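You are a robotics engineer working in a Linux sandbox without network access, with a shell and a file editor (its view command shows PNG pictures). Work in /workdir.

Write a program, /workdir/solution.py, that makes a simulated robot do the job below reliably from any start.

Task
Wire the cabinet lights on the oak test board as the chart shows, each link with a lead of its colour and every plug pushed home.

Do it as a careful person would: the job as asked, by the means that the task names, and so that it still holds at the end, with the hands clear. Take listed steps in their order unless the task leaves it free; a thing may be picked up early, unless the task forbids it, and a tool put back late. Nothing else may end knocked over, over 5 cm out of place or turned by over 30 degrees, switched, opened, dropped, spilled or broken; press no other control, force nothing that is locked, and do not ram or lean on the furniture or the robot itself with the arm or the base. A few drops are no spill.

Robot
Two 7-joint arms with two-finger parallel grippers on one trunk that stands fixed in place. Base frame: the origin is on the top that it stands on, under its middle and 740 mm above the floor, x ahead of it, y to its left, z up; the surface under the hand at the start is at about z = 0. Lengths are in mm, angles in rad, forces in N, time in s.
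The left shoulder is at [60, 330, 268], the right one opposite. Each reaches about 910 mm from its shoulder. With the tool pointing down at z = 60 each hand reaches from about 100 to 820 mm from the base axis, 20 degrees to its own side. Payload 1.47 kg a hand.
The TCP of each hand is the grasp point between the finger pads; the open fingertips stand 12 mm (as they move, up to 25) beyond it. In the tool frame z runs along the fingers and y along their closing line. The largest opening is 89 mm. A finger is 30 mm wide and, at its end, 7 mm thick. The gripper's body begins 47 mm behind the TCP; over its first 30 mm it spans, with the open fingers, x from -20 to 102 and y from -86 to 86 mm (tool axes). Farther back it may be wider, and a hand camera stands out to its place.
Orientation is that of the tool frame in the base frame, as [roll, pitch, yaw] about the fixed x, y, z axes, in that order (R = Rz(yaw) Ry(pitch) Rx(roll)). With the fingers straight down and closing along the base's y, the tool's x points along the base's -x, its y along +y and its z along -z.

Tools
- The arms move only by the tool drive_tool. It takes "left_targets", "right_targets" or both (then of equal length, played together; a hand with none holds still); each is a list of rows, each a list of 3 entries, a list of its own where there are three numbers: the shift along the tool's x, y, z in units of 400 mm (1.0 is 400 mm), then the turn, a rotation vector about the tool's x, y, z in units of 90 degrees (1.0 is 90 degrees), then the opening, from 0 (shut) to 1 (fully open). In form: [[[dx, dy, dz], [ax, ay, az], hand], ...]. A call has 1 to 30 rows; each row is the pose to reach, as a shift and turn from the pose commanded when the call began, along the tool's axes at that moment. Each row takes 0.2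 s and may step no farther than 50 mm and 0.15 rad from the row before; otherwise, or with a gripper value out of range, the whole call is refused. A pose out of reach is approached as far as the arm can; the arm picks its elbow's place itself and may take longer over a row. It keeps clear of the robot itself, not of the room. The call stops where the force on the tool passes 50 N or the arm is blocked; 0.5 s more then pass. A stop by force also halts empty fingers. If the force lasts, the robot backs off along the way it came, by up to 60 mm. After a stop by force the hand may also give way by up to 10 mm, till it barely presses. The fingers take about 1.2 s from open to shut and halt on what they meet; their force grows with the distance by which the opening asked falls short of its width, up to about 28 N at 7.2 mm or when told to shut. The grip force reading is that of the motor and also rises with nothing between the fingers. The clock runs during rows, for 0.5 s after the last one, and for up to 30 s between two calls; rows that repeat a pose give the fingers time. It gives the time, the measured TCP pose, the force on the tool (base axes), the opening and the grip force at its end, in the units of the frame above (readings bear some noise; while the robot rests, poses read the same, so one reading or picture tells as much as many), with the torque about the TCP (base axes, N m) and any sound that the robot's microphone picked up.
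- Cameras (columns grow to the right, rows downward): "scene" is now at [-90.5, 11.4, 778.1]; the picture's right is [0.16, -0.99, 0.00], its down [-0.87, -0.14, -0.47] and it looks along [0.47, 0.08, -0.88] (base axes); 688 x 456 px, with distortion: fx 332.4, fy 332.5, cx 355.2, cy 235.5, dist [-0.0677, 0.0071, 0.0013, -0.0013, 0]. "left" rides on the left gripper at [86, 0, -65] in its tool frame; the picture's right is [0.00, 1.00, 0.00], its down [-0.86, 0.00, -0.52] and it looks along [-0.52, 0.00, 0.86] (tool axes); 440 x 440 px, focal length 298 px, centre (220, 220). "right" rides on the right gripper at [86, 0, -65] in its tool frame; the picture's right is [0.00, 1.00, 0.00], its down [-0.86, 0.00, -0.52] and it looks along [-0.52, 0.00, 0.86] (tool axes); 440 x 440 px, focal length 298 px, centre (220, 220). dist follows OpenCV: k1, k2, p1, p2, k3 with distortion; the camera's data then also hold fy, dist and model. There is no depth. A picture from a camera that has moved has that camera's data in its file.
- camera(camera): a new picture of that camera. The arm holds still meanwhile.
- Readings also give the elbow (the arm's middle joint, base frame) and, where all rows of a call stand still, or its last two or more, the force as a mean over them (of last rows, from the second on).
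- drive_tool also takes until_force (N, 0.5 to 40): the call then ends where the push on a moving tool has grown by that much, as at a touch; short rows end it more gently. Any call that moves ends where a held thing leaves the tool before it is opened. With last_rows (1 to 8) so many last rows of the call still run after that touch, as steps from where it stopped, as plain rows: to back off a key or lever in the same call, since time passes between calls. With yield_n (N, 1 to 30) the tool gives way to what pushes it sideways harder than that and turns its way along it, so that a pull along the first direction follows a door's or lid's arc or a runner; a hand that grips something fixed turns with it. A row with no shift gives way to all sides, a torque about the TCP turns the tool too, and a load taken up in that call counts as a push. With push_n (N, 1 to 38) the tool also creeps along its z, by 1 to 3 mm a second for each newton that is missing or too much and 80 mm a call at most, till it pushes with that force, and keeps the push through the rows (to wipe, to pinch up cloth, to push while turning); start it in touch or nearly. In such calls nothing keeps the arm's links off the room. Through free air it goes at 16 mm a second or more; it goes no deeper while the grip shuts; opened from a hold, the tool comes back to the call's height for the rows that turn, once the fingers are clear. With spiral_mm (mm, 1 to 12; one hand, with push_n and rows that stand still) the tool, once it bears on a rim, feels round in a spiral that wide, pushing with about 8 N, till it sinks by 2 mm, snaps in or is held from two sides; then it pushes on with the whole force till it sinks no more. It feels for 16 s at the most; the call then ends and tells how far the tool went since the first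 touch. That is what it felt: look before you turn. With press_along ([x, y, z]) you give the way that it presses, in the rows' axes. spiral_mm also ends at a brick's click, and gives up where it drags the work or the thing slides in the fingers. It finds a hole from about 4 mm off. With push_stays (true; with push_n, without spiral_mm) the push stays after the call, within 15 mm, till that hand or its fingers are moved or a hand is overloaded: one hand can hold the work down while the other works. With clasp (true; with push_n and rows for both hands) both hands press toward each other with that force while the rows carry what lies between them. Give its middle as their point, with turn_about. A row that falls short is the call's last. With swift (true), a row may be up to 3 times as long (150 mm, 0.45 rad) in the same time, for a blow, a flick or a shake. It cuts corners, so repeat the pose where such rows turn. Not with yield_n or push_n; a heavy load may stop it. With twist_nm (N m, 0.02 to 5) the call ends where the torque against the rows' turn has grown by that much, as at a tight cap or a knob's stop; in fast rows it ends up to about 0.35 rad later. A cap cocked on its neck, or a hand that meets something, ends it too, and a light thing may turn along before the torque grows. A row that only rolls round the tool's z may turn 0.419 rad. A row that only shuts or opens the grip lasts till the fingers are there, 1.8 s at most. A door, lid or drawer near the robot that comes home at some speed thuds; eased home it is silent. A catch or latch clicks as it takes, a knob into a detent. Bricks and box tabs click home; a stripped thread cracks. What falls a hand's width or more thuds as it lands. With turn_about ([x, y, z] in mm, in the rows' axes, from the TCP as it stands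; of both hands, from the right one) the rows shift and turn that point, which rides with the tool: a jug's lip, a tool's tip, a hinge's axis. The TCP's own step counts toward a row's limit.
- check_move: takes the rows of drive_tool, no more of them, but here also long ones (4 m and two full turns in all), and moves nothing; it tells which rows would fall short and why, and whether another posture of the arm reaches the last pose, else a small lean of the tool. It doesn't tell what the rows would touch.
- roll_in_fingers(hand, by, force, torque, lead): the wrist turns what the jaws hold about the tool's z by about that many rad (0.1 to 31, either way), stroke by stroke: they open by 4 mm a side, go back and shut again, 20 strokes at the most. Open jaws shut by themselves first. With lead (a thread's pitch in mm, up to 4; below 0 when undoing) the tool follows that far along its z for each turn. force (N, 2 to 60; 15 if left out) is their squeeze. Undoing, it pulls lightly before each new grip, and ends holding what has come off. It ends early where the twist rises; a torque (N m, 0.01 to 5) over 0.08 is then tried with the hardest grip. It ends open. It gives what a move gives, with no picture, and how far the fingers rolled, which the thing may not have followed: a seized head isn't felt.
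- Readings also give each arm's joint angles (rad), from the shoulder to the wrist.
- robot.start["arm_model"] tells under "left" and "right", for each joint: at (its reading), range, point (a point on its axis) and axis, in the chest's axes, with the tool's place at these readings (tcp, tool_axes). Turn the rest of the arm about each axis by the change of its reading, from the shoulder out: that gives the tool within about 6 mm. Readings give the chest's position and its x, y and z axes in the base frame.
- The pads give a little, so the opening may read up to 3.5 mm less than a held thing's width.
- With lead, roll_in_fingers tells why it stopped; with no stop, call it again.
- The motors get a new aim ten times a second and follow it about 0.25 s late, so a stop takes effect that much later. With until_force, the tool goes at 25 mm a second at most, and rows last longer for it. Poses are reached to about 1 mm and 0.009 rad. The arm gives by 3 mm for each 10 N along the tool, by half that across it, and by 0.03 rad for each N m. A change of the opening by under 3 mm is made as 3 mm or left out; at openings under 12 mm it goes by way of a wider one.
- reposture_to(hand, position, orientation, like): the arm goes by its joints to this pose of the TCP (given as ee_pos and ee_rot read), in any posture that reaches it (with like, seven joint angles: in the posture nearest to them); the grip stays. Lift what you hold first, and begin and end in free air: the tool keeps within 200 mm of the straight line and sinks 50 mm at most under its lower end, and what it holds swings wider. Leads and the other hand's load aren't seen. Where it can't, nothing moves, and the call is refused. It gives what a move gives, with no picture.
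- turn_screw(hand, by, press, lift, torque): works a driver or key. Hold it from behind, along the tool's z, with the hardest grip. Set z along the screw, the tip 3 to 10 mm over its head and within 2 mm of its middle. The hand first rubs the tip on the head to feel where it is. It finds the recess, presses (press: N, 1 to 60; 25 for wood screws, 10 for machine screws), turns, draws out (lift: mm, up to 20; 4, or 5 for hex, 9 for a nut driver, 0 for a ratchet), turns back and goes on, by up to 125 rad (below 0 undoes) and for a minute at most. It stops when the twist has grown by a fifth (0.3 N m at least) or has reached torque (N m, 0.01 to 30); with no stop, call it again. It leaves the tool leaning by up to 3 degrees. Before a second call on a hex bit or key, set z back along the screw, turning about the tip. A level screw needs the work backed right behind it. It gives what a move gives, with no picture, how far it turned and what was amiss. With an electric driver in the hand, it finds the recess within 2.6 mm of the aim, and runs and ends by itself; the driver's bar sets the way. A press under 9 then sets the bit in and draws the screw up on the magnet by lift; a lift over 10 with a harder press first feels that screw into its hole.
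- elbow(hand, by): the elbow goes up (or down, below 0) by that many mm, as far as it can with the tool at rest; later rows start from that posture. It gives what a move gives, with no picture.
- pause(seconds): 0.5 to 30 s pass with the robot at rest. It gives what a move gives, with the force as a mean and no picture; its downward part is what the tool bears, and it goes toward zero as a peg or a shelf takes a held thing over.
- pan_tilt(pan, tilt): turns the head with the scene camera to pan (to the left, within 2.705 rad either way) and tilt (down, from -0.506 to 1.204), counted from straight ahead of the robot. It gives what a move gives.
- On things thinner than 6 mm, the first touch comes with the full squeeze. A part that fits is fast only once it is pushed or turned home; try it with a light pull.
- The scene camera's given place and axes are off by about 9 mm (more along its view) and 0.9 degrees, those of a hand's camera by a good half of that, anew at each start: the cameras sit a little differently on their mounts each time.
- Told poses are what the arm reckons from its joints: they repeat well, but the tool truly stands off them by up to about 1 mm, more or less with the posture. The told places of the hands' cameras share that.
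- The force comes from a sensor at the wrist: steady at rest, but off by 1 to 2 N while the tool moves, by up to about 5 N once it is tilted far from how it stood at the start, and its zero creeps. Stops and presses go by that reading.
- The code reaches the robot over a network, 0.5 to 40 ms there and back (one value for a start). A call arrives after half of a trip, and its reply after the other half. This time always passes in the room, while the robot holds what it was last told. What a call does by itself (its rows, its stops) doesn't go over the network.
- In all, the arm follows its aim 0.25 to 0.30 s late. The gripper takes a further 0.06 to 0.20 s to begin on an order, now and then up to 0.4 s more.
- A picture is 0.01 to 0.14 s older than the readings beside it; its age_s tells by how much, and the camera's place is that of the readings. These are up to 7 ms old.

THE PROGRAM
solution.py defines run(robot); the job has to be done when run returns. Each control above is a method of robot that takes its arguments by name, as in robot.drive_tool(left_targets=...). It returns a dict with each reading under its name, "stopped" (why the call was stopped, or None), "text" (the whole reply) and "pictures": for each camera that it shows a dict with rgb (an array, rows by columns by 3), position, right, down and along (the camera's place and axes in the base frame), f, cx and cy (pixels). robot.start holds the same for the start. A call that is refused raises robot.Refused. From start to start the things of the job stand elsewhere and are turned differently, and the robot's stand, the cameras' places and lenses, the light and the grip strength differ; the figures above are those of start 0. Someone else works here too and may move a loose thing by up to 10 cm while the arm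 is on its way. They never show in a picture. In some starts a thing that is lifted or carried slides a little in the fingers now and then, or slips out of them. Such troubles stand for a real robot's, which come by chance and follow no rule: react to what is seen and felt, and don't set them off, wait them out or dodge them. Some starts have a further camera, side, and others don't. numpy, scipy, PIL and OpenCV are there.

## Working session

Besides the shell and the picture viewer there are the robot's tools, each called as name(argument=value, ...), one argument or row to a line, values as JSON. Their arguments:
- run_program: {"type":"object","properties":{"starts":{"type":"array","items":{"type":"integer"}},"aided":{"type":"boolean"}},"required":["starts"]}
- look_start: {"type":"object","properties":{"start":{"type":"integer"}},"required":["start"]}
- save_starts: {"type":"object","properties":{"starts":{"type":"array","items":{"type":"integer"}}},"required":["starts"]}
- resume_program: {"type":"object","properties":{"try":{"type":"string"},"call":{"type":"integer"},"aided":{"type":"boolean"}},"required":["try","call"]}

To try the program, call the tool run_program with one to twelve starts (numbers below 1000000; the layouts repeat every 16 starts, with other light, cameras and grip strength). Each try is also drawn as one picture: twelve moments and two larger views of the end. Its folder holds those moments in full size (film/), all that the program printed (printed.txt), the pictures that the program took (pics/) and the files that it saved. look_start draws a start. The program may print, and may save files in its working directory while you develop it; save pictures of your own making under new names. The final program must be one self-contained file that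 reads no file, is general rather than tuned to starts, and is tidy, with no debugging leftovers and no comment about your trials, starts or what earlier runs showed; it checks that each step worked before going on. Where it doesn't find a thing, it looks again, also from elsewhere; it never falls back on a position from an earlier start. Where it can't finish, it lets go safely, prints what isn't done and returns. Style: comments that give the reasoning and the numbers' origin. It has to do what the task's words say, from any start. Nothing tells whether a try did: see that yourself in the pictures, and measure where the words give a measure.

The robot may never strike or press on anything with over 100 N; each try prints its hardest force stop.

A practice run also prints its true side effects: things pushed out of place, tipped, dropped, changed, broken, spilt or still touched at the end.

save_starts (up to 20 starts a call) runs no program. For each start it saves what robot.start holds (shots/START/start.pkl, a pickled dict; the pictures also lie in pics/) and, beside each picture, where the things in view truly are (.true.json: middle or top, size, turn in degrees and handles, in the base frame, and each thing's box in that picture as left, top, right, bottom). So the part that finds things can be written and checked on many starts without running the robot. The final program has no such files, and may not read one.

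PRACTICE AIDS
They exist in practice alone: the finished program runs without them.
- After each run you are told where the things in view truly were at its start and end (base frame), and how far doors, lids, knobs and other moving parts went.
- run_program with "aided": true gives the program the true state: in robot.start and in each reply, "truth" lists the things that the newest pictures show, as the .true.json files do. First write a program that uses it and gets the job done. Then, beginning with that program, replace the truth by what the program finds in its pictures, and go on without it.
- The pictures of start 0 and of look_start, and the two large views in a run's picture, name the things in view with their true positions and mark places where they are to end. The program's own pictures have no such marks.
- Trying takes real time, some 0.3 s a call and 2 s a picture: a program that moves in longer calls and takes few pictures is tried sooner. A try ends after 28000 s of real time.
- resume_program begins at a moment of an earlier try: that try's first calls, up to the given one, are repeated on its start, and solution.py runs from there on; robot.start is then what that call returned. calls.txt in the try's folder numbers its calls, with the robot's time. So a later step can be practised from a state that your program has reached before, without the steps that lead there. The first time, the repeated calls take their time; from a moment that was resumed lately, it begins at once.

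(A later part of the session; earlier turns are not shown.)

run_program(
  starts=[192,193,194,196,197,199,200,202,203,204,205,207],
)

```text
start 192: the program ran to its end; ended at 775 s after 433 calls; force stops 0; side effects: none; picture: runs/028_start192/film.png
truly, at the start (base frame, mm): yellow lead middle [256.0, 277.0, 4.0]; yellow plug middle [353.0, 353.0, 7.0], turned -65.0 degrees; yellow plug middle [377.0, 299.0, 7.0], turned -70.0 degrees; red lead middle [321.0, 256.0, 3.0]; red plug middle [443.0, 240.0, 7.0], turned -109.0 degrees; red plug middle [418.0, 184.0, 7.0], turned -109.0 degrees; red lead middle [280.0, 109.0, 3.0]; red plug middle [401.0, 124.0, 7.0], turned -96.0 degrees; red plug middle [392.0, 65.0, 7.0], turned -94.0 degrees; black lead middle [314.0, 37.0, 4.0]; black plug middle [430.0, -5.0, 7.0], turned -123.0 degrees; black plug middle [396.0, -55.0, 7.0], turned -126.0 degrees; black lead middle [333.0, -206.0, 3.0]; black plug middle [432.0, -133.0, 7.0], turned -68.0 degrees; black plug middle [455.0, -189.0, 7.0], turned -68.0 degrees; black lead middle [262.0, -313.0, 3.0]
truly, at the end (base frame, mm): yellow lead middle [373.0, 325.0, 18.0]; yellow plug middle [478.0, 440.0, 36.0], turned -90.0 degrees; yellow plug middle [478.0, 211.0, 36.0], turned -90.0 degrees; red lead middle [363.0, 235.0, 15.0]; red plug middle [476.0, 305.0, 35.0], turned -90.0 degrees; red plug middle [476.0, 165.0, 35.0], turned -90.0 degrees; red lead middle [365.0, 35.0, 17.0]; red plug middle [476.0, 119.0, 36.0], turned -90.0 degrees; red plug middle [476.0, -49.0, 35.0], turned -90.0 degrees; black lead middle [362.0, -28.0, 18.0]; black plug middle [478.0, 35.0, 36.0], turned -90.0 degrees; black plug middle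 [478.0, -93.0, 36.0], turned -90.0 degrees; black lead middle [360.0, -226.0, 16.0]; black plug middle [478.0, -181.0, 36.0], turned -90.0 degrees; black plug middle [478.0, -268.0, 35.0], turned -90.0 degrees; black lead middle [373.0, -254.0, 21.0]
All links are plugged as the chart shows.
plugged 12 surveys 19 t 775 real 1278

start 193: the program ran to its end; ended at 992 s after 529 calls; force stops 0; side effects: none; picture: runs/028_start193/film.png
truly, at the start (base frame, mm): yellow lead middle [284.0, 321.0, 3.0]; yellow plug middle [400.0, 279.0, 7.0], turned -124.0 degrees; yellow plug middle [367.0, 229.0, 7.0], turned -124.0 degrees; red lead middle [233.0, 53.0, 3.0]; red plug middle [338.0, 113.0, 7.0], turned -74.0 degrees; red plug middle [355.0, 55.0, 7.0], turned -74.0 degrees; red lead middle [298.0, -58.0, 3.0]; red plug middle [404.0, 2.0, 7.0], turned -75.0 degrees; red plug middle [420.0, -56.0, 7.0], turned -75.0 degrees; black lead middle [272.0, -145.0, 4.0]; black plug middle [391.0, -110.0, 7.0], turned -88.0 degrees; black plug middle [391.0, -168.0, 7.0], turned -89.0 degrees; black lead middle [268.0, -207.0, 4.0]; black plug middle [391.0, -215.0, 6.0], turned -104.0 degrees; black plug middle [375.0, -268.0, 7.0], turned -110.0 degrees; black lead middle [259.0, -388.0, 3.0]
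truly, at the end (base frame, mm): yellow lead middle [373.0, 224.0, 19.0]; yellow plug middle [478.0, 340.0, 36.0], turned -90.0 degrees; yellow plug middle [478.0, 111.0, 36.0], turned -89.0 degrees; red lead middle [363.0, 133.0, 16.0]; red plug middle [476.0, 205.0, 35.0], turned -90.0 degrees; red plug middle [476.0, 65.0, 35.0], turned -90.0 degrees; red lead middle [365.0, -64.0, 19.0]; red plug middle [476.0, 19.0, 36.0], turned -89.0 degrees; red plug middle [476.0, -149.0, 36.0], turned -90.0 degrees; black lead middle [362.0, -131.0, 17.0]; black plug middle [478.0, -65.0, 36.0], turned -91.0 degrees; black plug middle [478.0, -193.0, 36.0], turned -90.0 degrees; black lead middle [360.0, -327.0, 16.0]; black plug middle [478.0, -281.0, 36.0], turned -90.0 degrees; black plug middle [478.0, -368.0, 36.0], turned -90.0 degrees; black lead middle [373.0, -354.0, 21.0]
Setback: DRIVER OUT: the plug didn't snap in.
The plug in DRIVER OUT is not home.
Setback: DRIVER OUT: the plug didn't snap in.
The plug in DRIVER OUT is not home.
The plug in DRIVER OUT is not home.
All links are plugged as the chart shows.
plugged 12 surveys 25 t 992 real 1732

start 194: the program ran to its end; ended at 768 s after 433 calls; force stops 0; side effects: none; picture: runs/028_start194/film.png
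truly, at the start (base frame, mm): yellow lead middle [339.0, 176.0, 3.0]; yellow plug middle [440.0, 247.0, 7.0], turned -68.0 degrees; yellow plug middle [462.0, 191.0, 7.0], turned -68.0 degrees; red lead middle [273.0, 91.0, 4.0]; red plug middle [396.0, 115.0, 7.0], turned -91.0 degrees; red plug middle [386.0, 59.0, 7.0], turned -91.0 degrees; red lead middle [286.0, 18.0, 4.0]; red plug middle [406.0, 2.0, 7.0], turned -109.0 degrees; red plug middle [384.0, -54.0, 6.0], turned -113.0 degrees; black lead middle [331.0, -158.0, 3.0]; black plug middle [446.0, -112.0, 7.0], turned -82.0 degrees; black plug middle [453.0, -171.0, 7.0], turned -81.0 degrees; black lead middle [250.0, -231.0, 3.0]; black plug middle [370.0, -241.0, 7.0], turned -107.0 degrees; black plug middle [359.0, -292.0, 7.0], turned -107.0 degrees; black lead middle [276.0, -334.0, 3.0]
truly, at the end (base frame, mm): yellow lead middle [373.0, 225.0, 18.0]; yellow plug middle [478.0, 340.0, 36.0], turned -90.0 degrees; yellow plug middle [478.0, 111.0, 36.0], turned -90.0 degrees; red lead middle [362.0, 134.0, 17.0]; red plug middle [476.0, 205.0, 35.0], turned -91.0 degrees; red plug middle [476.0, 65.0, 36.0], turned -90.0 degrees; red lead middle [365.0, -67.0, 17.0]; red plug middle [476.0, 19.0, 36.0], turned -90.0 degrees; red plug middle [475.0, -149.0, 35.0], turned -91.0 degrees; black lead middle [362.0, -129.0, 18.0]; black plug middle [478.0, -65.0, 36.0], turned -90.0 degrees; black plug middle [478.0, -193.0, 36.0], turned -90.0 degrees; black lead middle [361.0, -327.0, 16.0]; black plug middle [478.0, -281.0, 36.0], turned -90.0 degrees; black plug middle [478.0, -368.0, 36.0], turned -90.0 degrees; black lead middle [373.0, -354.0, 21.0]
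All links are plugged as the chart shows.
plugged 12 surveys 19 t 768 real 1323

start 196: the program ran to its end; ended at 822 s after 461 calls; force stops 0; side effects: none; picture: runs/028_start196/film.png
truly, at the start (base frame, mm): yellow lead middle [233.0, 336.0, 3.0]; yellow plug middle [342.0, 394.0, 7.0], turned -76.0 degrees; yellow plug middle [356.0, 336.0, 7.0], turned -76.0 degrees; red lead middle [220.0, 189.0, 3.0]; red plug middle [326.0, 253.0, 7.0], turned -74.0 degrees; red plug middle [338.0, 193.0, 7.0], turned -77.0 degrees; red lead middle [264.0, 156.0, 4.0]; red plug middle [384.0, 131.0, 6.0], turned -119.0 degrees; red plug middle [356.0, 77.0, 6.0], turned -113.0 degrees; black lead middle [208.0, -26.0, 3.0]; black plug middle [323.0, 20.0, 7.0], turned -82.0 degrees; black plug middle [331.0, -39.0, 7.0], turned -82.0 degrees; black lead middle [292.0, -104.0, 3.0]; black plug middle [412.0, -76.0, 7.0], turned -91.0 degrees; black plug middle [411.0, -136.0, 7.0], turned -91.0 degrees; black lead middle [256.0, -310.0, 3.0]
truly, at the end (base frame, mm): yellow lead middle [323.0, 325.0, 18.0]; yellow plug middle [428.0, 440.0, 36.0], turned -90.0 degrees; yellow plug middle [428.0, 211.0, 36.0], turned -90.0 degrees; red lead middle [313.0, 235.0, 15.0]; red plug middle [426.0, 305.0, 35.0], turned -90.0 degrees; red plug middle [426.0, 165.0, 35.0], turned -90.0 degrees; red lead middle [314.0, 36.0, 20.0]; red plug middle [426.0, 119.0, 36.0], turned -90.0 degrees; red plug middle [426.0, -49.0, 36.0], turned -89.0 degrees; black lead middle [312.0, -27.0, 17.0]; black plug middle [428.0, 35.0, 36.0], turned -90.0 degrees; black plug middle [428.0, -93.0, 36.0], turned -90.0 degrees; black lead middle [310.0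, -226.0, 16.0]; black plug middle [428.0, -181.0, 36.0], turned -90.0 degrees; black plug middle [428.0, -268.0, 36.0], turned -90.0 degrees; black lead middle [323.0, -254.0, 21.0]
All links are plugged as the chart shows.
plugged 12 surveys 21 t 822 real 1495

start 197: the program ran to its end; ended at 881 s after 539 calls; force stops 0; side effects: none; picture: runs/028_start197/film.png
truly, at the start (base frame, mm): yellow lead middle [343.0, 307.0, 3.0]; yellow plug middle [440.0, 384.0, 7.0], turned -64.0 degrees; yellow plug middle [464.0, 329.0, 7.0], turned -66.0 degrees; red lead middle [261.0, 263.0, 4.0]; red plug middle [373.0, 215.0, 7.0], turned -121.0 degrees; red plug middle [341.0, 175.0, 7.0], turned -125.0 degrees; red lead middle [336.0, 74.0, 3.0]; red plug middle [441.0, 135.0, 7.0], turned -74.0 degrees; red plug middle [458.0, 78.0, 7.0], turned -74.0 degrees; black lead middle [266.0, -68.0, 3.0]; black plug middle [374.0, -8.0, 7.0], turned -75.0 degrees; black plug middle [389.0, -66.0, 7.0], turned -75.0 degrees; black lead middle [289.0, -160.0, 4.0]; black plug middle [411.0, -130.0, 7.0], turned -89.0 degrees; black plug middle [407.0, -190.0, 6.0], turned -90.0 degrees; black lead middle [250.0, -233.0, 4.0]
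truly, at the end (base frame, mm): yellow lead middle [373.0, 325.0, 19.0]; yellow plug middle [478.0, 440.0, 36.0], turned -90.0 degrees; yellow plug middle [478.0, 211.0, 36.0], turned -90.0 degrees; red lead middle [363.0, 233.0, 16.0]; red plug middle [476.0, 305.0, 36.0], turned -91.0 degrees; red plug middle [476.0, 165.0, 35.0], turned -90.0 degrees; red lead middle [364.0, 35.0, 20.0]; red plug middle [476.0, 119.0, 36.0], turned -90.0 degrees; red plug middle [476.0, -49.0, 36.0], turned -90.0 degrees; black lead middle [362.0, -28.0, 17.0]; black plug middle [478.0, 35.0, 36.0], turned -90.0 degrees; black plug middle [478.0, -93.0, 36.0], turned -90.0 degrees; black lead middle [360.0, -227.0, 16.0]; black plug middle [478.0, -181.0, 36.0], turned -90.0 degrees; black plug middle [478.0, -268.0, 36.0], turned -90.0 degrees; black lead middle [373.0, -254.0, 21.0]
All links are plugged as the chart shows.
plugged 12 surveys 21 t 881 real 1525

start 199: the program ran to its end; ended at 814 s after 476 calls; force stops 0; side effects: none; picture: runs/028_start199/film.png
truly, at the start (base frame, mm): yellow lead middle [287.0, 390.0, 3.0]; yellow plug middle [393.0, 454.0, 7.0], turned -73.0 degrees; yellow plug middle [411.0, 396.0, 7.0], turned -73.0 degrees; red lead middle [311.0, 263.0, 3.0]; red plug middle [432.0, 265.0, 7.0], turned -103.0 degrees; red plug middle [419.0, 207.0, 7.0], turned -103.0 degrees; red lead middle [271.0, 141.0, 3.0]; red plug middle [391.0, 158.0, 7.0], turned -96.0 degrees; red plug middle [385.0, 99.0, 7.0], turned -96.0 degrees; black lead middle [275.0, -19.0, 4.0]; black plug middle [378.0, 49.0, 7.0], turned -70.0 degrees; black plug middle [396.0, -5.0, 7.0], turned -70.0 degrees; black lead middle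 [315.0, -64.0, 4.0]; black plug middle [438.0, -59.0, 6.0], turned -100.0 degrees; black plug middle [425.0, -117.0, 6.0], turned -102.0 degrees; black lead middle [280.0, -235.0, 3.0]
truly, at the end (base frame, mm): yellow lead middle [373.0, 376.0, 18.0]; yellow plug middle [478.0, 490.0, 36.0], turned -90.0 degrees; yellow plug middle [478.0, 261.0, 36.0], turned -90.0 degrees; red lead middle [363.0, 284.0, 16.0]; red plug middle [476.0, 355.0, 35.0], turned -91.0 degrees; red plug middle [476.0, 215.0, 35.0], turned -91.0 degrees; red lead middle [365.0, 85.0, 18.0]; red plug middle [476.0, 169.0, 35.0], turned -90.0 degrees; red plug middle [476.0, 1.0, 36.0], turned -89.0 degrees; black lead middle [362.0, 20.0, 17.0]; black plug middle [478.0, 85.0, 36.0], turned -91.0 degrees; black plug middle [478.0, -43.0, 36.0], turned -90.0 degrees; black lead middle [361.0, -172.0, 17.0]; black plug middle [478.0, -131.0, 36.0], turned -90.0 degrees; black plug middle [478.0, -218.0, 36.0], turned -89.0 degrees; black lead middle [374.0, -204.0, 21.0]
All links are plugged as the chart shows.
plugged 12 surveys 20 t 814 real 1426

start 200: the program ran to its end; ended at 751 s after 429 calls; force stops 0; side effects: none; picture: runs/028_start200/film.png
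truly, at the start (base frame, mm): yellow lead middle [275.0, 384.0, 3.0]; yellow plug middle [393.0, 348.0, 7.0], turned -121.0 degrees; yellow plug middle [362.0, 297.0, 7.0], turned -121.0 degrees; red lead middle [194.0, 178.0, 3.0]; red plug middle [300.0, 237.0, 7.0], turned -75.0 degrees; red plug middle [315.0, 179.0, 7.0], turned -75.0 degrees; red lead middle [230.0, 51.0, 3.0]; red plug middle [331.0, 101.0, 7.0], turned -78.0 degrees; red plug middle [357.0, 56.0, 7.0], turned -79.0 degrees; black lead middle [282.0, -29.0, 3.0]; black plug middle [405.0, -24.0, 7.0], turned -102.0 degrees; black plug middle [394.0, -82.0, 7.0], turned -102.0 degrees; black lead middle [199.0, -21.0, 4.0]; black plug middle [315.0, -44.0, 6.0], turned -114.0 degrees; black plug middle [302.0, -97.0, 6.0], turned -118.0 degrees; black lead middle [288.0, -274.0, 3.0]
truly, at the end (base frame, mm): yellow lead middle [323.0, 325.0, 18.0]; yellow plug middle [428.0, 440.0, 36.0], turned -90.0 degrees; yellow plug middle [428.0, 211.0, 36.0], turned -90.0 degrees; red lead middle [313.0, 234.0, 16.0]; red plug middle [426.0, 305.0, 35.0], turned -91.0 degrees; red plug middle [426.0, 165.0, 35.0], turned -90.0 degrees; red lead middle [315.0, 34.0, 18.0]; red plug middle [426.0, 119.0, 36.0], turned -90.0 degrees; red plug middle [426.0, -49.0, 36.0], turned -89.0 degrees; black lead middle [312.0, -30.0, 17.0]; black plug middle [428.0, 35.0, 36.0], turned -91.0 degrees; black plug middle [428.0, -93.0, 36.0], turned -90.0 degrees; black lead middle [310.0, -227.0, 17.0]; black plug middle [428.0, -181.0, 36.0], turned -90.0 degrees; black plug middle [428.0, -268.0, 36.0], turned -89.0 degrees; black lead middle [324.0, -255.0, 18.0]
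All links are plugged as the chart shows.
plugged 12 surveys 18 t 750 real 1211

start 202: the program ran to its end; ended at 2347 s after 1399 calls; force stops 0; side effects: none; picture: runs/028_start202/film.png
truly, at the start (base frame, mm): yellow lead middle [332.0, 289.0, 3.0]; yellow plug middle [445.0, 240.0, 7.0], turned -128.0 degrees; yellow plug middle [409.0, 192.0, 7.0], turned -128.0 degrees; red lead middle [315.0, 81.0, 3.0]; red plug middle [427.0, 128.0, 7.0], turned -82.0 degrees; red plug middle [436.0, 69.0, 7.0], turned -82.0 degrees; red lead middle [345.0, -81.0, 3.0]; red plug middle [439.0, -4.0, 7.0], turned -65.0 degrees; red plug middle [465.0, -58.0, 7.0], turned -65.0 degrees; black lead middle [309.0, -181.0, 3.0]; black plug middle [417.0, -121.0, 7.0], turned -75.0 degrees; black plug middle [432.0, -179.0, 7.0], turned -75.0 degrees; black lead middle [334.0, -311.0, 4.0]; black plug middle [428.0, -232.0, 6.0], turned -64.0 degrees; black plug middle [455.0, -285.0, 6.0], turned -61.0 degrees; black lead middle [311.0, -332.0, 6.0]
truly, at the end (base frame, mm): yellow lead middle [373.0, 226.0, 19.0]; yellow plug middle [478.0, 340.0, 36.0], turned -90.0 degrees; yellow plug middle [478.0, 111.0, 36.0], turned -90.0 degrees; red lead middle [363.0, 133.0, 19.0]; red plug middle [476.0, 205.0, 37.0], turned -89.0 degrees; red plug middle [476.0, 65.0, 36.0], turned -90.0 degrees; red lead middle [368.0, -78.0, 17.0]; red plug middle [476.0, 19.0, 36.0], turned -89.0 degrees; red plug middle [476.0, -150.0, 36.0], turned -88.0 degrees; black lead middle [410.0, -381.0, 10.0]; black plug middle [463.0, -224.0, 6.0], turned -37.0 degrees; black plug middle [430.0, -394.0, 10.0], turned 126.0 degrees; black lead middle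 [413.0, -395.0, 6.0]; black plug middle [454.0, -315.0, 6.0], turned -13.0 degrees; black plug middle [367.0, -359.0, 6.0], turned -53.0 degrees; black lead middle [381.0, -363.0, 18.0]
Setback: HOB IN: something lies over the plug.
Setback: HOB IN: the fingers came down on something.
The cord from SPLITTER 2 lies over a plug that won't come free.
Setback: SPLITTER 1: something lies over the plug.
The cord from WINDOW IN lies over a plug that won't come free.
The plug in WINDOW IN is not home.
The plug in SPLITTER 1 is the wrong one.
The plug in SPLITTER 2 is the wrong one.
The cord from HOB IN lies over a plug that won't come free.
The plug in SPLITTER 3 is the wrong one.
The cord from WINDOW IN lies over a plug that won't come free.
The cord from SPLITTER 2 lies over a plug that won't come free.
Not done. Sockets still empty: HOB IN, SPLITTER 1, SPLITTER 3, WINDOW IN.
plugged 8 surveys 80 t 2347 real 3758

start 203: the program ran to its end; ended at 810 s after 468 calls; force stops 0; side effects: none; picture: runs/028_start203/film.png
truly, at the start (base frame, mm): yellow lead middle [274.0, 333.0, 3.0]; yellow plug middle [396.0, 315.0, 7.0], turned -113.0 degrees; yellow plug middle [373.0, 259.0, 7.0], turned -113.0 degrees; red lead middle [293.0, 209.0, 3.0]; red plug middle [413.0, 188.0, 7.0], turned -114.0 degrees; red plug middle [388.0, 133.0, 7.0], turned -114.0 degrees; red lead middle [275.0, -18.0, 3.0]; red plug middle [388.0, 27.0, 7.0], turned -83.0 degrees; red plug middle [395.0, -33.0, 7.0], turned -83.0 degrees; black lead middle [279.0, -106.0, 4.0]; black plug middle [402.0, -119.0, 7.0], turned -116.0 degrees; black plug middle [376.0, -173.0, 7.0], turned -116.0 degrees; black lead middle [173.0, -167.0, 3.0]; black plug middle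 [290.0, -128.0, 7.0], turned -86.0 degrees; black plug middle [294.0, -188.0, 7.0], turned -86.0 degrees; black lead middle [283.0, -391.0, 3.0]
truly, at the end (base frame, mm): yellow lead middle [323.0, 225.0, 18.0]; yellow plug middle [428.0, 340.0, 36.0], turned -90.0 degrees; yellow plug middle [428.0, 111.0, 36.0], turned -90.0 degrees; red lead middle [313.0, 134.0, 16.0]; red plug middle [426.0, 205.0, 35.0], turned -91.0 degrees; red plug middle [426.0, 65.0, 35.0], turned -90.0 degrees; red lead middle [315.0, -65.0, 18.0]; red plug middle [426.0, 19.0, 36.0], turned -90.0 degrees; red plug middle [426.0, -149.0, 36.0], turned -89.0 degrees; black lead middle [313.0, -138.0, 16.0]; black plug middle [428.0, -65.0, 36.0], turned -90.0 degrees; black plug middle [428.0, -193.0, 36.0], turned -90.0 degrees; black lead middle [310.0, -325.0, 18.0]; black plug middle [428.0, -281.0, 36.0], turned -90.0 degrees; black plug middle [428.0, -368.0, 36.0], turned -90.0 degrees; black lead middle [324.0, -354.0, 18.0]
Setback: HOB IN: the lead couldn't be taken there.
Setback: HOB IN: something lies over the plug.
Setback: SPLITTER IN: the fingers came down on something.
All links are plugged as the chart shows.
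plugged 12 surveys 20 t 810 real 1470

start 204: the program ran to its end; ended at 829 s after 504 calls; force stops 0; side effects: none; picture: runs/028_start204/film.png
truly, at the start (base frame, mm): yellow lead middle [211.0, 229.0, 3.0]; yellow plug middle [331.0, 256.0, 7.0], turned -91.0 degrees; yellow plug middle [329.0, 196.0, 7.0], turned -91.0 degrees; red lead middle [283.0, 101.0, 4.0]; red plug middle [390.0, 157.0, 6.0], turned -77.0 degrees; red plug middle [405.0, 99.0, 6.0], turned -76.0 degrees; red lead middle [228.0, 63.0, 3.0]; red plug middle [345.0, 34.0, 7.0], turned -118.0 degrees; red plug middle [319.0, -19.0, 7.0], turned -118.0 degrees; black lead middle [267.0, -105.0, 3.0]; black plug middle [393.0, -106.0, 7.0], turned -100.0 degrees; black plug middle [377.0, -138.0, 7.0], turned -92.0 degrees; black lead middle [282.0, -186.0, 4.0]; black plug middle [400.0, -223.0, 6.0], turned -121.0 degrees; black plug middle [368.0, -274.0, 6.0], turned -122.0 degrees; black lead middle [308.0, -452.0, 3.0]
truly, at the end (base frame, mm): yellow lead middle [323.0, 226.0, 19.0]; yellow plug middle [428.0, 340.0, 36.0], turned -90.0 degrees; yellow plug middle [428.0, 111.0, 36.0], turned -90.0 degrees; red lead middle [313.0, 136.0, 15.0]; red plug middle [426.0, 205.0, 35.0], turned -90.0 degrees; red plug middle [426.0, 65.0, 35.0], turned -90.0 degrees; red lead middle [314.0, -64.0, 19.0]; red plug middle [426.0, 19.0, 36.0], turned -90.0 degrees; red plug middle [426.0, -149.0, 35.0], turned -89.0 degrees; black lead middle [312.0, -128.0, 17.0]; black plug middle [428.0, -65.0, 36.0], turned -90.0 degrees; black plug middle [428.0, -193.0, 36.0], turned -90.0 degrees; black lead middle [310.0, -326.0, 16.0]; black plug middle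 [428.0, -281.0, 36.0], turned -90.0 degrees; black plug middle [428.0, -368.0, 35.0], turned -90.0 degrees; black lead middle [323.0, -353.0, 21.0]
All links are plugged as the chart shows.
plugged 12 surveys 21 t 828 real 1455

start 205: the program ran to its end; ended at 694 s after 357 calls; force stops 0; side effects: none; picture: runs/028_start205/film.png
truly, at the start (base frame, mm): yellow lead middle [323.0, 405.0, 3.0]; yellow plug middle [431.0, 463.0, 7.0], turned -76.0 degrees; yellow plug middle [446.0, 404.0, 7.0], turned -76.0 degrees; red lead middle [276.0, 212.0, 4.0]; red plug middle [376.0, 274.0, 7.0], turned -74.0 degrees; red plug middle [398.0, 227.0, 7.0], turned -73.0 degrees; red lead middle [338.0, 193.0, 3.0]; red plug middle [458.0, 180.0, 7.0], turned -107.0 degrees; red plug middle [440.0, 125.0, 7.0], turned -111.0 degrees; black lead middle [243.0, 50.0, 3.0]; black plug middle [364.0, 71.0, 7.0], turned -95.0 degrees; black plug middle [359.0, 11.0, 7.0], turned -95.0 degrees; black lead middle [315.0, -118.0, 3.0]; black plug middle [419.0, -51.0, 7.0], turned -71.0 degrees; black plug middle [438.0, -108.0, 7.0], turned -71.0 degrees; black lead middle [283.0, -222.0, 3.0]
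truly, at the end (base frame, mm): yellow lead middle [373.0, 375.0, 19.0]; yellow plug middle [478.0, 490.0, 36.0], turned -90.0 degrees; yellow plug middle [478.0, 261.0, 36.0], turned -90.0 degrees; red lead middle [363.0, 286.0, 15.0]; red plug middle [476.0, 355.0, 35.0], turned -90.0 degrees; red plug middle [475.0, 215.0, 35.0], turned -90.0 degrees; red lead middle [365.0, 84.0, 17.0]; red plug middle [476.0, 169.0, 35.0], turned -90.0 degrees; red plug middle [475.0, 1.0, 35.0], turned -89.0 degrees; black lead middle [362.0, 24.0, 17.0]; black plug middle [478.0, 85.0, 36.0], turned -90.0 degrees; black plug middle [478.0, -43.0, 36.0], turned -90.0 degrees; black lead middle [361.0, -177.0, 16.0]; black plug middle [478.0, -131.0, 36.0], turned -90.0 degrees; black plug middle [478.0, -218.0, 36.0], turned -90.0 degrees; black lead middle [373.0, -204.0, 21.0]
Setback: DIMMER IN: the plug didn't snap in.
The plug in DIMMER IN is not home.
All links are plugged as the chart shows.
plugged 12 surveys 17 t 694 real 1257

start 207: the program ran to its end; ended at 854 s after 519 calls; force stops 0; side effects: none; picture: runs/028_start207/film.png
truly, at the start (base frame, mm): yellow lead middle [278.0, 374.0, 3.0]; yellow plug middle [400.0, 356.0, 7.0], turned -112.0 degrees; yellow plug middle [377.0, 300.0, 7.0], turned -112.0 degrees; red lead middle [216.0, 172.0, 4.0]; red plug middle [327.0, 221.0, 7.0], turned -79.0 degrees; red plug middle [338.0, 164.0, 7.0], turned -83.0 degrees; red lead middle [322.0, 146.0, 3.0]; red plug middle [442.0, 160.0, 7.0], turned -98.0 degrees; red plug middle [434.0, 101.0, 7.0], turned -98.0 degrees; black lead middle [305.0, -90.0, 4.0]; black plug middle [399.0, -1.0, 6.0], turned -55.0 degrees;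 black plug middle [417.0, -60.0, 6.0], turned -59.0 degrees; black lead middle [278.0, -96.0, 5.0]; black plug middle [404.0, -106.0, 7.0], turned -107.0 degrees; black plug middle [377.0, -165.0, 6.0], turned -117.0 degrees; black lead middle [328.0, -370.0, 3.0]
truly, at the end (base frame, mm): yellow lead middle [374.0, 325.0, 17.0]; yellow plug middle [478.0, 440.0, 36.0], turned -90.0 degrees; yellow plug middle [478.0, 211.0, 36.0], turned -90.0 degrees; red lead middle [362.0, 235.0, 17.0]; red plug middle [476.0, 305.0, 35.0], turned -90.0 degrees; red plug middle [476.0, 165.0, 36.0], turned -89.0 degrees; red lead middle [365.0, 33.0, 19.0]; red plug middle [476.0, 119.0, 36.0], turned -90.0 degrees; red plug middle [476.0, -49.0, 36.0], turned -90.0 degrees; black lead middle [362.0, -27.0, 17.0]; black plug middle [478.0, 35.0, 36.0], turned -90.0 degrees; black plug middle [478.0, -93.0, 36.0], turned -89.0 degrees; black lead middle [360.0, -227.0, 16.0]; black plug middle [478.0, -181.0, 36.0], turned -90.0 degrees; black plug middle [478.0, -268.0, 36.0], turned -90.0 degrees; black lead middle [373.0, -254.0, 21.0]
All links are plugged as the chart shows.
plugged 12 surveys 22 t 854 real 1519
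```

```bash
cd /workdir && cat tmp/lg.sh; cat tmp/rv.py; grep -vE "^\[ *[0-9]+\]   (#|view|shift)" runs/028_start202/dev.txt | cut -c1-260 | head -120
```

```text
#!/bin/sh
# lg.sh run t0 t1 [all]
awk -F'[][]' -v a=$2 -v b=$3 '$2+0>=a && $2+0<=b' /workdir/runs/$1/dev.txt | if [ -n "$4" ]; then grep -v ' view '; else grep -v '^\[ *[0-9]*\]   '; fi | cut -c1-${W:-190}
import pickle,glob,sys
for f in sorted(glob.glob('/workdir/src/p[1-4]_*.py')): exec(open(f).read())
def save(n,im): cv2.imwrite('/workdir/tmp/'+n+'.png',np.clip(im,0,255).astype(np.uint8)[...,::-1] if im.ndim==3 else np.clip(im,0,255).astype(np.uint8))
def loadrun(r): return pickle.load(open(glob.glob('/workdir/runs/'+r+'/dev.pkl')[0],'rb'))
def mkview(d):
    v=View(d['rgb'],d['place'],d['axes'],d['lens']); v.free=d['free'].astype(np.float32); v.d=d; return v
def ortho(D,k,y0=None,y1=None,step=1.3,draw=True):
    S=D['states'][k]; b=Board(*S['board']); V=[mkview(D['views'][j]) for j in S['views']]
    if y0 is None: y0,y1=b.origin[1]+480,b.origin[1]-480
    x0=b.origin[0]+40
    X,Y=np.meshgrid(np.arange(x0,x0-360,-step),np.arange(y0,y1,-step),indexing='ij'); P=at_height(np.stack([X,Y],-1),4.)
    im=np.zeros(P.shape,np.float32); near=np.full(X.shape,np.inf)
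    for v in V:
        a,f=v.look_up(P); d=np.linalg.norm(P-v.place,axis=-1); m=f&(d<near); im[m]=a[m]; near[m]=d[m]
    px=lambda q:np.c_[(y0-q[:,1])/step,(x0-q[:,0])/step].round().astype(np.int32)
    if draw:
        for i,e in enumerate(S['ends']):
            if e['other']>i: cv2.polylines(im,[px(e['cord'])],False,[(0,255,255),(255,0,255),(255,255,255)][i%3],1)
            if not e['socket']: cv2.putText(im,str(i),tuple(map(int,px(e['xy'][None])[0]+[7,0])),0,0.45,(0,0,255),1)
    cv2.putText(im,'%d t%d'%(k,S['t']),(5,im.shape[0]-8),0,0.6,(0,0,255),2)
    return im
def grid(T,n):
    T=list(T)
    while len(T)%n: T.append(0*T[0])
    return np.vstack([np.hstack(T[k:k+n]) for k in range(0,len(T),n)])
if __name__=='__main__':
    D=loadrun(sys.argv[1]); ks=eval(sys.argv[2]); yy=eval(sys.argv[3]) if len(sys.argv)>3 else (None,None)
    T=[ortho(D,k,*yy,draw=len(sys.argv)<5) for k in ks]
    save('a',grid(T,max(1,min(len(T),1600//T[0].shape[1]))))
[    0] REPOSTURE left [1.1, -0.3, -0.7, 2.2, 0.0, 1.6, -2.7] None
[    7] CAL left 0.98 [2.25, -0.367, -5.844, 0.002, -0.003, 0.002, 0.126]
[    7] CAL right 0.93 [2.02, -0.559, -0.214, -0.003, -0.009, -0.006, -0.293]
[   16] BOARD False [486.2, -63.0] [([487.5, -64.7], -0.01)]
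[   26] BOARD False [486.3, -65.0] [([487.5, -64.5], -0.02)]
[   36] BOARD False [487.2, -63.9] [([487.5, -64.6], 0.01)]
[   45] BOARD True [489.0, -62.1] [([488.4, -63.5], 0.01), ([487.6, -64.6], 0.02)]
[   47] REPOSTURE left [0.3, -0.7, 0.3, 2.3, 0.1, 1.3, 0.5] None
[   52] REPOSTURE right [0.2, -0.9, -0.1, 2.5, -0.1, 1.4, 0.2] None
[   57] SURVEY 0 y0(441,241,-37|1.19) y1(404,194,-37|1.14) r2(462,-56,25|1.23) r3(436,-2,25|1.15) r4(433,69,8|1.12) r5(425,128,8|1.05) b6(413,-120,15|1.28) b7(432,-178,13|1.24) b8(439,-364,-25|1.27) b9(385,-419,-27|1.26) b10(428,-231,23|1.19) b11(456,-285,25|1
[   66] CROSSINGS [453.0, -370.0, 6.0] [441.0, -226.0, 6.0] 120 118 [(24, 88, True), (43, 38, True), (74, 53, False), (90, 69, True)]
[   66] UNWEAVE ('b8', ['b11'])
[   66] MOVE b10 -> PARK call 78
[   68] CLOSE [424.3, -232.0] 24.6 1.22 hindrance 0.0
[   73] DOWN right [417.4, -236.2] 24.6 along -8.0 open 23 height 0.6
[   74] TOOK over 19.0 opening 12.8
[   86] LAID [417.9, -213.4]
[   88] SURVEY 1 y0(441,241,-37|1.20) y1(404,194,-38|1.16) r2(462,-56,25|1.23) r3(436,-2,25|1.15) r4(433,69,8|1.13) r5(424,128,8|1.07) b6(413,-119,15|1.30) b7(431,-178,13|1.21) b8(438,-364,-26|1.30) b9(385,-419,-29|1.29) b10(421,-212,31|1.17) b11(457,-285,26|1
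[   98] CROSSINGS [451.0, -370.0, 6.0] [433.0, -205.0, 6.0] 119 119 [(23, 90, True), (43, 38, True), (75, 55, False), (87, 68, True)]
[   98] UNWEAVE ('b8', ['b11'])
[   98] MOVE b8 -> PARK call 104
[  100] CLOSE [434.9, -363.5] -26.3 1.28 hindrance 0.0
[  104] DOWN right [427.7, -360.0] -26.3 along -8.0 open 23 height 0.4
[  106] TOOK over 18.9 opening 12.4
[  122] LAID [442.1, -255.1]
[  123] SURVEY 2 y0(442,241,-37|1.20) y1(404,194,-37|1.16) r2(462,-56,25|1.23) r3(436,-2,25|1.16) r4(433,69,8|1.14) r5(425,128,8|1.07) b6(413,-120,15|1.29) b7(431,-179,13|1.23) b8(445,-252,6|1.19) b9(385,-419,-31|1.30) b10(420,-212,32|1.23) b11(456,-285,26|1.1
[  133] CROSSINGS [459.0, -250.0, 6.0] [433.0, -205.0, 6.0] 119 120 [(29, 27, True), (75, 55, False), (87, 70, True)]
[  133] UNWEAVE ('b8', ['b10'])
[  133] MOVE b7 -> PARK call 130
[  135] CLOSE [428.8, -179.2] 11.3 1.27 hindrance 52.0
[  138] DOWN right [421.0, -180.8] 11.3 along -8.0 open 23 height 4.0
[  140] TOOK over 22.6 opening 12.4
[  153] LAID [400.6, -153.8]
[  155] SURVEY 3 y0(441,241,-37|1.19) y1(404,193,-37|1.14) r2(462,-57,25|1.22) r3(436,-3,25|1.15) r4(433,69,8|1.13) r5(424,128,8|1.05) b6(412,-121,15|1.28) b7(404,-152,27|1.12) b8(445,-252,5|1.22) b9(385,-419,-30|1.30) b10(421,-212,30|1.19) b11(456,-285,26|1.1
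[  164] CROSSINGS [459.0, -251.0, 6.0] [433.0, -205.0, 6.0] 119 120 [(29, 26, True), (75, 55, False), (87, 70, True)]
[  164] UNWEAVE ('b8', ['b10'])
[  164] MOVE b8 -> PARK call 157
[  166] CLOSE [442.2, -252.7] 4.0 1.18 hindrance 0.0
[  171] DOWN right [434.2, -253.3] 4.0 along -8.0 open 23 height 0.4
[  172] TOOK over 18.9 opening 12.8
[  186] LAID [425.6, -176.2]
[  188] SURVEY 4 y0(441,240,-37|1.20) y1(404,193,-38|1.15) r2(462,-57,25|1.22) r3(436,-3,25|1.15) r4(433,69,8|1.14) r5(424,128,8|1.07) b6(413,-121,15|1.29) b7(404,-151,29|1.08) b8(429,-173,27|1.19) b9(388,-420,-33|1.27) b10(420,-214,30|1.17) b11(456,-285,26|1.
[  198] CROSSINGS [441.0, -167.0, 6.0] [432.0, -207.0, 6.0] 120 119 [(75, 52, False), (89, 71, True)]
[  198] UNWEAVE ('b10', ['b8'])
[  198] MOVE b7 -> PARK call 183
[  200] CLOSE [401.4, -152.2] 26.8 1.27 hindrance 0.0
[  205] DOWN right [394.5, -156.3] 26.8 along -8.0 open 23 height 0.3
[  206] TOOK over 18.8 opening 12.8
[  219] LAID [369.9, -131.1]
[  221] SURVEY 5 y0(441,240,-36|1.20) y1(404,194,-37|1.16) r2(462,-57,24|1.23) r3(436,-3,25|1.16) r4(433,69,8|1.13) r5(424,128,8|1.07) b6(418,-129,3|1.17) b7(372,-123,53|1.12) b8(429,-173,26|1.19) b9(386,-418,-33|1.29) b10(421,-213,30|1.16) b11(455,-285,25|1.1
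[  231] CROSSINGS [442.0, -168.0, 6.0] [433.0, -207.0, 6.0] 119 119 [(74, 53, False), (89, 72, True)]
[  231] UNWEAVE ('b10', ['b8'])
[  231] MOVE b6 -> PARK call 209
[  234] CLOSE [414.7, -130.0] 1.4 1.20 hindrance 0.0
[  238] DOWN right [406.7, -129.7] 1.4 along -8.0 open 23 height 0.3
[  240] TOOK over 18.9 opening 12.4
[  253] LAID [435.3, -110.1]
[  255] SURVEY 6 y0(441,240,-36|1.20) y1(404,194,-38|1.14) r2(461,-56,19|1.25) r3(436,-2,25|1.16) r4(433,69,8|1.13) r5(424,128,8|1.05) b6(434,-109,11|1.30) b7(406,-91,45|1.22) b8(428,-174,25|1.20) b9(387,-419,-33|1.28) b10(421,-213,30|1.17) b11(456,-285,26|1.1
[  266] CROSSINGS [475.0, -51.0, 6.0] [449.0, -107.0, 6.0] 118 119 []
[  266] UNWEAVE None
[  273] CROSSINGS [441.0, -169.0, 6.0] [434.0, -206.0, 6.0] 119 120 [(74, 53, False), (88, 72, True)]
[  273] UNWEAVE ('b10', ['b8'])
[  273] MOVE b6 -> PARK call 247
[  277] CLOSE [434.9, -110.1] 10.1 1.24 hindrance 54.0
[  281] DOWN right [427.0, -111.5] 10.1 along -8.0 open 23 height 0.5
[  282] TOOK over 19.0 opening 12.8
[  293] LAID [431.1, -94.5]
[  296] SURVEY 7 y0(441,240,-37|1.19) y1(404,193,-37|1.15) r2(461,-56,19|1.27) r3(436,-2,25|1.15) r4(433,69,8|1.14) r5(424,128,8|1.07) b6(432,-97,15|1.11) b7(414,-86,37|0.96) b8(429,-173,26|1.16) b9(386,-419,-33|1.29) b10(420,-214,30|1.19) b11(456,-285,26|1.14
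[  306] CROSSINGS [442.0, -168.0, 6.0] [432.0, -207.0, 6.0] 120 119 [(75, 53, False), (89, 71, True)]
[  306] UNWEAVE ('b10', ['b8'])
[  306] MOVE b10 -> PARK call 273
[  308] CLOSE [418.1, -212.8] 30.9 1.19 hindrance 13.5
[  313] DOWN right [412.0, -218.2] 30.9 along -8.0 open 23 height 0.2
[  315] TOOK over 18.8 opening 12.8
[  330] LAID [365.5, -157.7]
[  332] SURVEY 8 y0(441,240,-37|1.17) y1(404,193,-37|1.15) r2(461,-56,19|1.27) r3(436,-3,25|1.15) r4(433,69,8|1.13) r5(424,128,8|1.04) b6(432,-97,15|1.11) b7(414,-86,37|1.00) b8(429,-174,26|1.14) b9(386,-417,-38|1.28) b10(367,-157,56|1.16) b11(456,-285,25|1.14
[  342] CROSSINGS [442.0, -168.0, 6.0] [376.0, -145.0, 6.0] 119 119 [(34, 25, False), (73, 53, False), (88, 72, True)]
[  342] UNWEAVE ('b10', ['b8'])
[  342] MOVE b10 -> PARK call 299
[  345] CLOSE [363.8, -157.7] 55.4 1.07 hindrance 0.0
[  350] DOWN right [360.1, -164.9] 55.4 along -8.0 open 23 height 0.4
[  352] TOOK over 18.8 opening 12.8
[  366] LAID [418.5, -216.5]
[  368] SURVEY 9 y0(441,241,-37|1.16) y1(404,193,-37|1.16) r2(461,-56,19|1.27) r3(436,-3,25|1.16) r4(433,69,8|1.13) r5(424,128,8|1.07) b6(433,-97,15|1.13) b7(414,-86,36|0.99) b8(429,-174,26|1.18) b9(387,-417,-38|1.26) b10(421,-215,26|1.21) b11(456,-285,25|1.14
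[  377] CROSSINGS [442.0, -168.0, 6.0] [434.0, -209.0, 6.0] 120 120 [(73, 52, False), (89, 73, True)]
[  377] UNWEAVE ('b10', ['b8'])
[  377] MOVE r4 -> DIMMER IN call 325
[  380] CLOSE [433.3, 69.2] 9.0 1.22 hindrance 0.0
[  384] DOWN left [425.4, 68.0] 9.0 along -8.0 open 23 height -0.2
[  385] TOOK over 18.3 opening 12.8
[  404] PLUGGED DIMMER IN left
[  406] SURVEY 10 y0(442,241,-37|1.19) y1(404,194,-37|1.15) r2(462,-55,19|1.27) r3(436,-3,25|1.15) r5(425,131,6|1.04) b6(433,-96,15|1.12) b7(414,-86,35|1.00) b8(428,-174,26|1.19) b9(387,-418,-38|1.29) b10(421,-215,25|1.21) b11(456,-285,25|1.15)
[  406] MOVE r3 -> DIMMER OUT call 340
[  410] CLOSE [436.9, -3.5] 25.4 1.16 hindrance 0.0
[  415] DOWN left [429.7, -6.9] 25.4 along -8.0 open 23 height -0.3
[  416] TOOK over 18.2 opening 12.8
[  435] PLUGGED DIMMER OUT left
[  437] SURVEY 11 y0(441,241,-36|1.18) y1(404,194,-37|1.12) r2(462,-57,18|1.27) r5(424,131,6|1.04) b6(432,-95,12|1.10) b7(415,-85,38|0.97) b8(429,-173,26|1.18) b9(387,-418,-38|1.27) b10(420,-215,25|1.20) b11(456,-285,25|1.14)
[  437] MOVE b9 -> SINK IN call 355
[  441] CLOSE [383.6, -417.1] -36.7 1.26 hindrance 0.0
[  446] DOWN right [377.2, -412.3] -36.7 along -8.0 open 23 height 0.3
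[  447] TOOK over 18.8 opening 12.8
[  464] PLUGGED SINK IN right
[  466] REPOSTURE right [0.2, -0.9, -0.1, 2.5, -0.1, 1.4, 0.2] None
[  469] SURVEY 12 y0(441,241,-37|1.18) y1(404,193,-37|1.12) r2(462,-57,18|1.26) r5(424,131,6|1.05) b6(432,-95,12|1.10) b7(415,-85,38|0.97) b8(424,-179,46|1.17) b10(422,-218,38|1.19) b11(455,-284,25|1.16)
[  469] MOVE b11 -> WINDOW IN call 372
[  474] CLOSE [452.4, -285.3] 26.8 1.05 hindrance 2.25
[  479] DOWN right [445.3, -288.9] 26.8 along -8.0 open 23 height 0.4
[  480] TOOK over 18.9 opening 12.8
[  498] PLUGGED WINDOW IN right
[  501] SURVEY 13 y0(441,241,-36|1.19) y1(404,193,-37|1.14) r2(462,-57,18|1.26) r5(424,131,6|1.05) b6(432,-95,12|1.10) b7(415,-85,38|0.97) b8(411,-196,59|1.15) b10(415,-232,40|1.14)
[  501] MOVE y0 -> SENSOR OUT call 387
[  506] CLOSE [441.2, 242.0] -37.7 1.32 hindrance 0.0
[  511] DOWN left [434.6, 246.5] -37.7 along -8.0 open 23 height -0.1
[  513] TOOK over 18.4 opening 12.8
[  531] PLUGGED SENSOR OUT left
[  533] SURVEY 14 y1(404,192,-37|1.13) r2(463,-57,18|1.26) r5(425,131,6|1.04) b6(432,-95,15|1.09) b7(415,-86,39|0.98) b8(411,-196,57|1.14) b10(414,-232,40|1.17)
[  533] MOVE b10 -> SPLITTER 3 call 402
[  538] CLOSE [412.3, -233.4] 40.4 1.12 hindrance 168.0
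[  543] DOWN right [406.2, -238.6] 40.4 along -8.0 open 23 height 3.9
```

View /workdir/runs/028_start202/film.png

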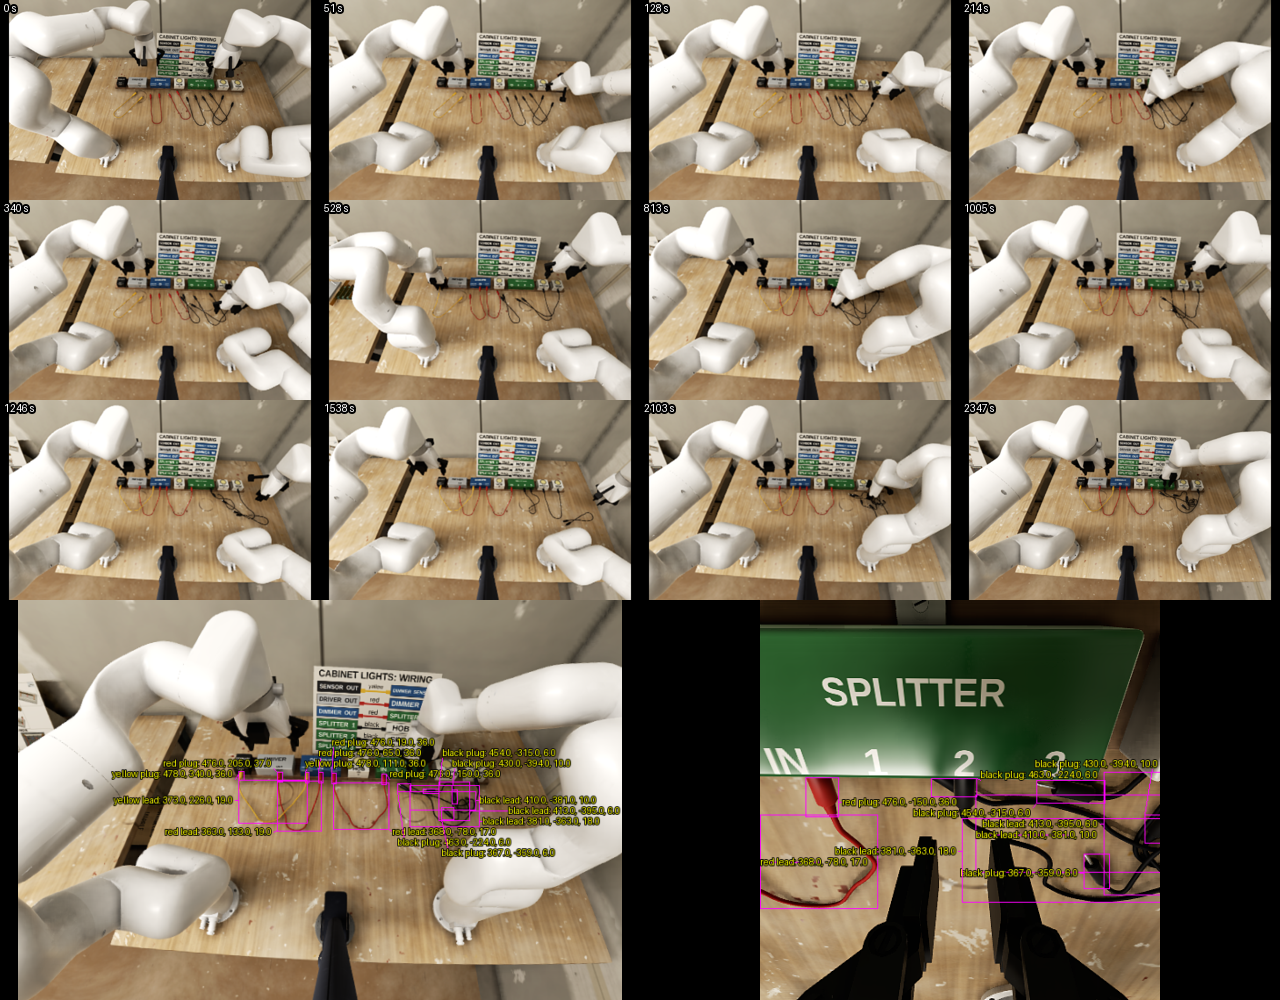

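```bash
cd /workdir && python3 tmp/rv.py 028_start202 '[0,1,2,4,7,8,9,12,13,15]' '(-30,-470)' nodraw; cp tmp/a.png tmp/a1.png; W=200 tmp/lg.sh 028_start202 530 1200 | grep -vE "SURVEY|CLOSE|TOOK|REPOST"
```

```text
[  531] PLUGGED SENSOR OUT left
[  533] MOVE b10 -> SPLITTER 3 call 402
[  543] DOWN right [406.2, -238.6] 40.4 along -8.0 open 23 height 3.9
[  561] PLUGGED SPLITTER 3 right
[  563] MOVE b8 -> SPLITTER 2 call 418
[  574] DOWN right [408.9, -207.7] 55.4 along -8.0 open 23 height 0.5
[  592] PLUGGED SPLITTER 2 right
[  594] MOVE y1 -> PARK call 433
[  605] DOWN left [397.5, 198.2] -37.7 along -8.0 open 23 height -0.2
[  619] LAID [439.9, 295.1]
[  622] MOVE r5 -> DRIVER OUT call 447
[  631] DOWN left [416.5, 130.3] 6.0 along -8.0 open 23 height -0.2
[  651] PLUGGED DRIVER OUT left
[  653] MOVE y1 -> DIMMER SENSOR call 462
[  663] DOWN left [431.4, 294.3] 0.6 along -8.0 open 23 height 0.0
[  685] PLUGGED DIMMER SENSOR left
[  687] MOVE r2 -> PARK call 477
[  698] DOWN right [455.8, -59.7] 18.2 along -8.0 open 23 height 0.4
[  711] LAID [439.9, -25.9]
[  713] MOVE b6 -> SPLITTER 1 call 491
[  719] PULL CLEAR
[  724] DOWN right [305.1, -124.1] 4.3 along -132.0 open 16 height 0.4
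[  725] PULL [-30.9, -57.2]
[  736] MOVE b6 -> SPLITTER 1 call 504
[  741] PULL CLEAR
[  746] DOWN right [291.9, -174.4] 14.8 along -112.0 open 16 height 0.3
[  747] PULL [12.1, -63.9]
[  758] MOVE r2 -> SPLITTER IN call 517
[  767] DOWN right [432.5, -24.9] 0.9 along -8.0 open 23 height 0.5
[  789] PLUGGED SPLITTER IN right
[  791] MOVE b7 -> HOB IN call 532
[  800] DOWN right [362.6, -182.4] 40.2 along -14.0 open 34 height -0.3
[  813] PRINT Setback: HOB IN: something lies over the plug.
[  826] MOVE b6 -> SPLITTER 1 call 549
[  831] PULL CLEAR
[  836] DOWN right [304.0, -227.0] 30.3 along -108.0 open 16 height 0.4
[  837] PULL [-2.7, -64.9]
[  848] MOVE b7 -> HOB IN call 562
[  852] PULL CLEAR
[  857] DOWN right [340.4, -255.8] 63.2 along -44.0 open 16 height 3.5
[  858] PULL [-36.1, -71.4]
[  870] MOVE b6 -> HOB IN call 575
[  874] PULL CLEAR
[  879] DOWN right [295.6, -325.2] 25.6 along -72.0 open 16 height 4.1
[  879] PRINT Setback: HOB IN: the fingers came down on something.
[  890] PRINT The cord from SPLITTER 2 lies over a plug that won't come free.
[  890] UNPLUG SPLITTER 2
[  912] LAID [417.8, -238.1]
[  916] MOVE b7 -> SPLITTER 1 call 601
[  925] DOWN right [316.8, -297.0] 66.0 along -8.0 open 23 height 13.3
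[  925] PRINT Setback: SPLITTER 1: something lies over the plug.
[  939] MOVE b6 -> SPLITTER 1 call 616
[  950] DOWN right [362.2, -284.8] -118.8 along -8.0 open 29 height 15.4
[  950] PRINT Setback: SPLITTER 1: something lies over the plug.
[  964] MOVE b7 -> HOB IN call 629
[  968] PULL CLEAR
[  973] DOWN right [304.2, -312.6] 40.7 along -32.0 open 16 height 7.8
[  973] PRINT Setback: HOB IN: the fingers came down on something.
[  984] MOVE b7 -> HOB IN call 641
[  993] DOWN right [321.2, -298.8] 60.9 along -8.0 open 23 height 12.0
[  993] PRINT Setback: HOB IN: something lies over the plug.
[ 1005] MOVE b6 -> SPLITTER 1 call 653
[ 1009] PULL CLEAR
[ 1013] DOWN right [346.3, -316.4] 52.0 along -32.0 open 16 height 13.2
[ 1013] PRINT Setback: SPLITTER 1: the fingers came down on something.
[ 1025] MOVE b8 -> PARK call 665
[ 1034] DOWN right [415.7, -239.0] 50.8 along -8.0 open 23 height 0.3
[ 1045] PRINT Setback: SPLITTER 2: the lead couldn't be taken there.
[ 1059] MOVE b6 -> SPLITTER 1 call 681
[ 1063] PULL CLEAR
[ 1067] DOWN right [285.4, -326.6] 26.6 along -80.0 open 16 height 4.3
[ 1067] PRINT Setback: SPLITTER 1: the fingers came down on something.
[ 1079] MOVE b7 -> HOB IN call 693
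[ 1083] PULL CLEAR
[ 1088] DOWN right [301.0, -331.2] 59.1 along -48.0 open 16 height 4.2
[ 1088] PRINT Setback: HOB IN: the fingers came down on something.
[ 1101] MOVE b7 -> HOB IN call 705
[ 1109] DOWN right [315.8, -299.6] 50.8 along -11.0 open 29 height 11.7
[ 1109] PRINT Setback: HOB IN: something lies over the plug.
[ 1121] MOVE b6 -> SPLITTER 1 call 717
[ 1125] PULL CLEAR
[ 1130] DOWN right [275.6, -329.0] 25.1 along -88.0 open 16 height 0.4
[ 1131] PULL [32.7, -84.9]
[ 1143] MOVE b6 -> SPLITTER 1 call 730
[ 1147] PULL CLEAR
[ 1152] DOWN right [291.8, -412.5] 32.0 along -100.0 open 16 height 0.6
[ 1153] PULL [-1.3, -110.0]
[ 1169] PRINT The cord from WINDOW IN lies over a plug that won't come free.
[ 1169] UNPLUG WINDOW IN
[ 1192] LAID [397.8, -323.8]
[ 1194] MOVE b11 -> PARK call 758
```

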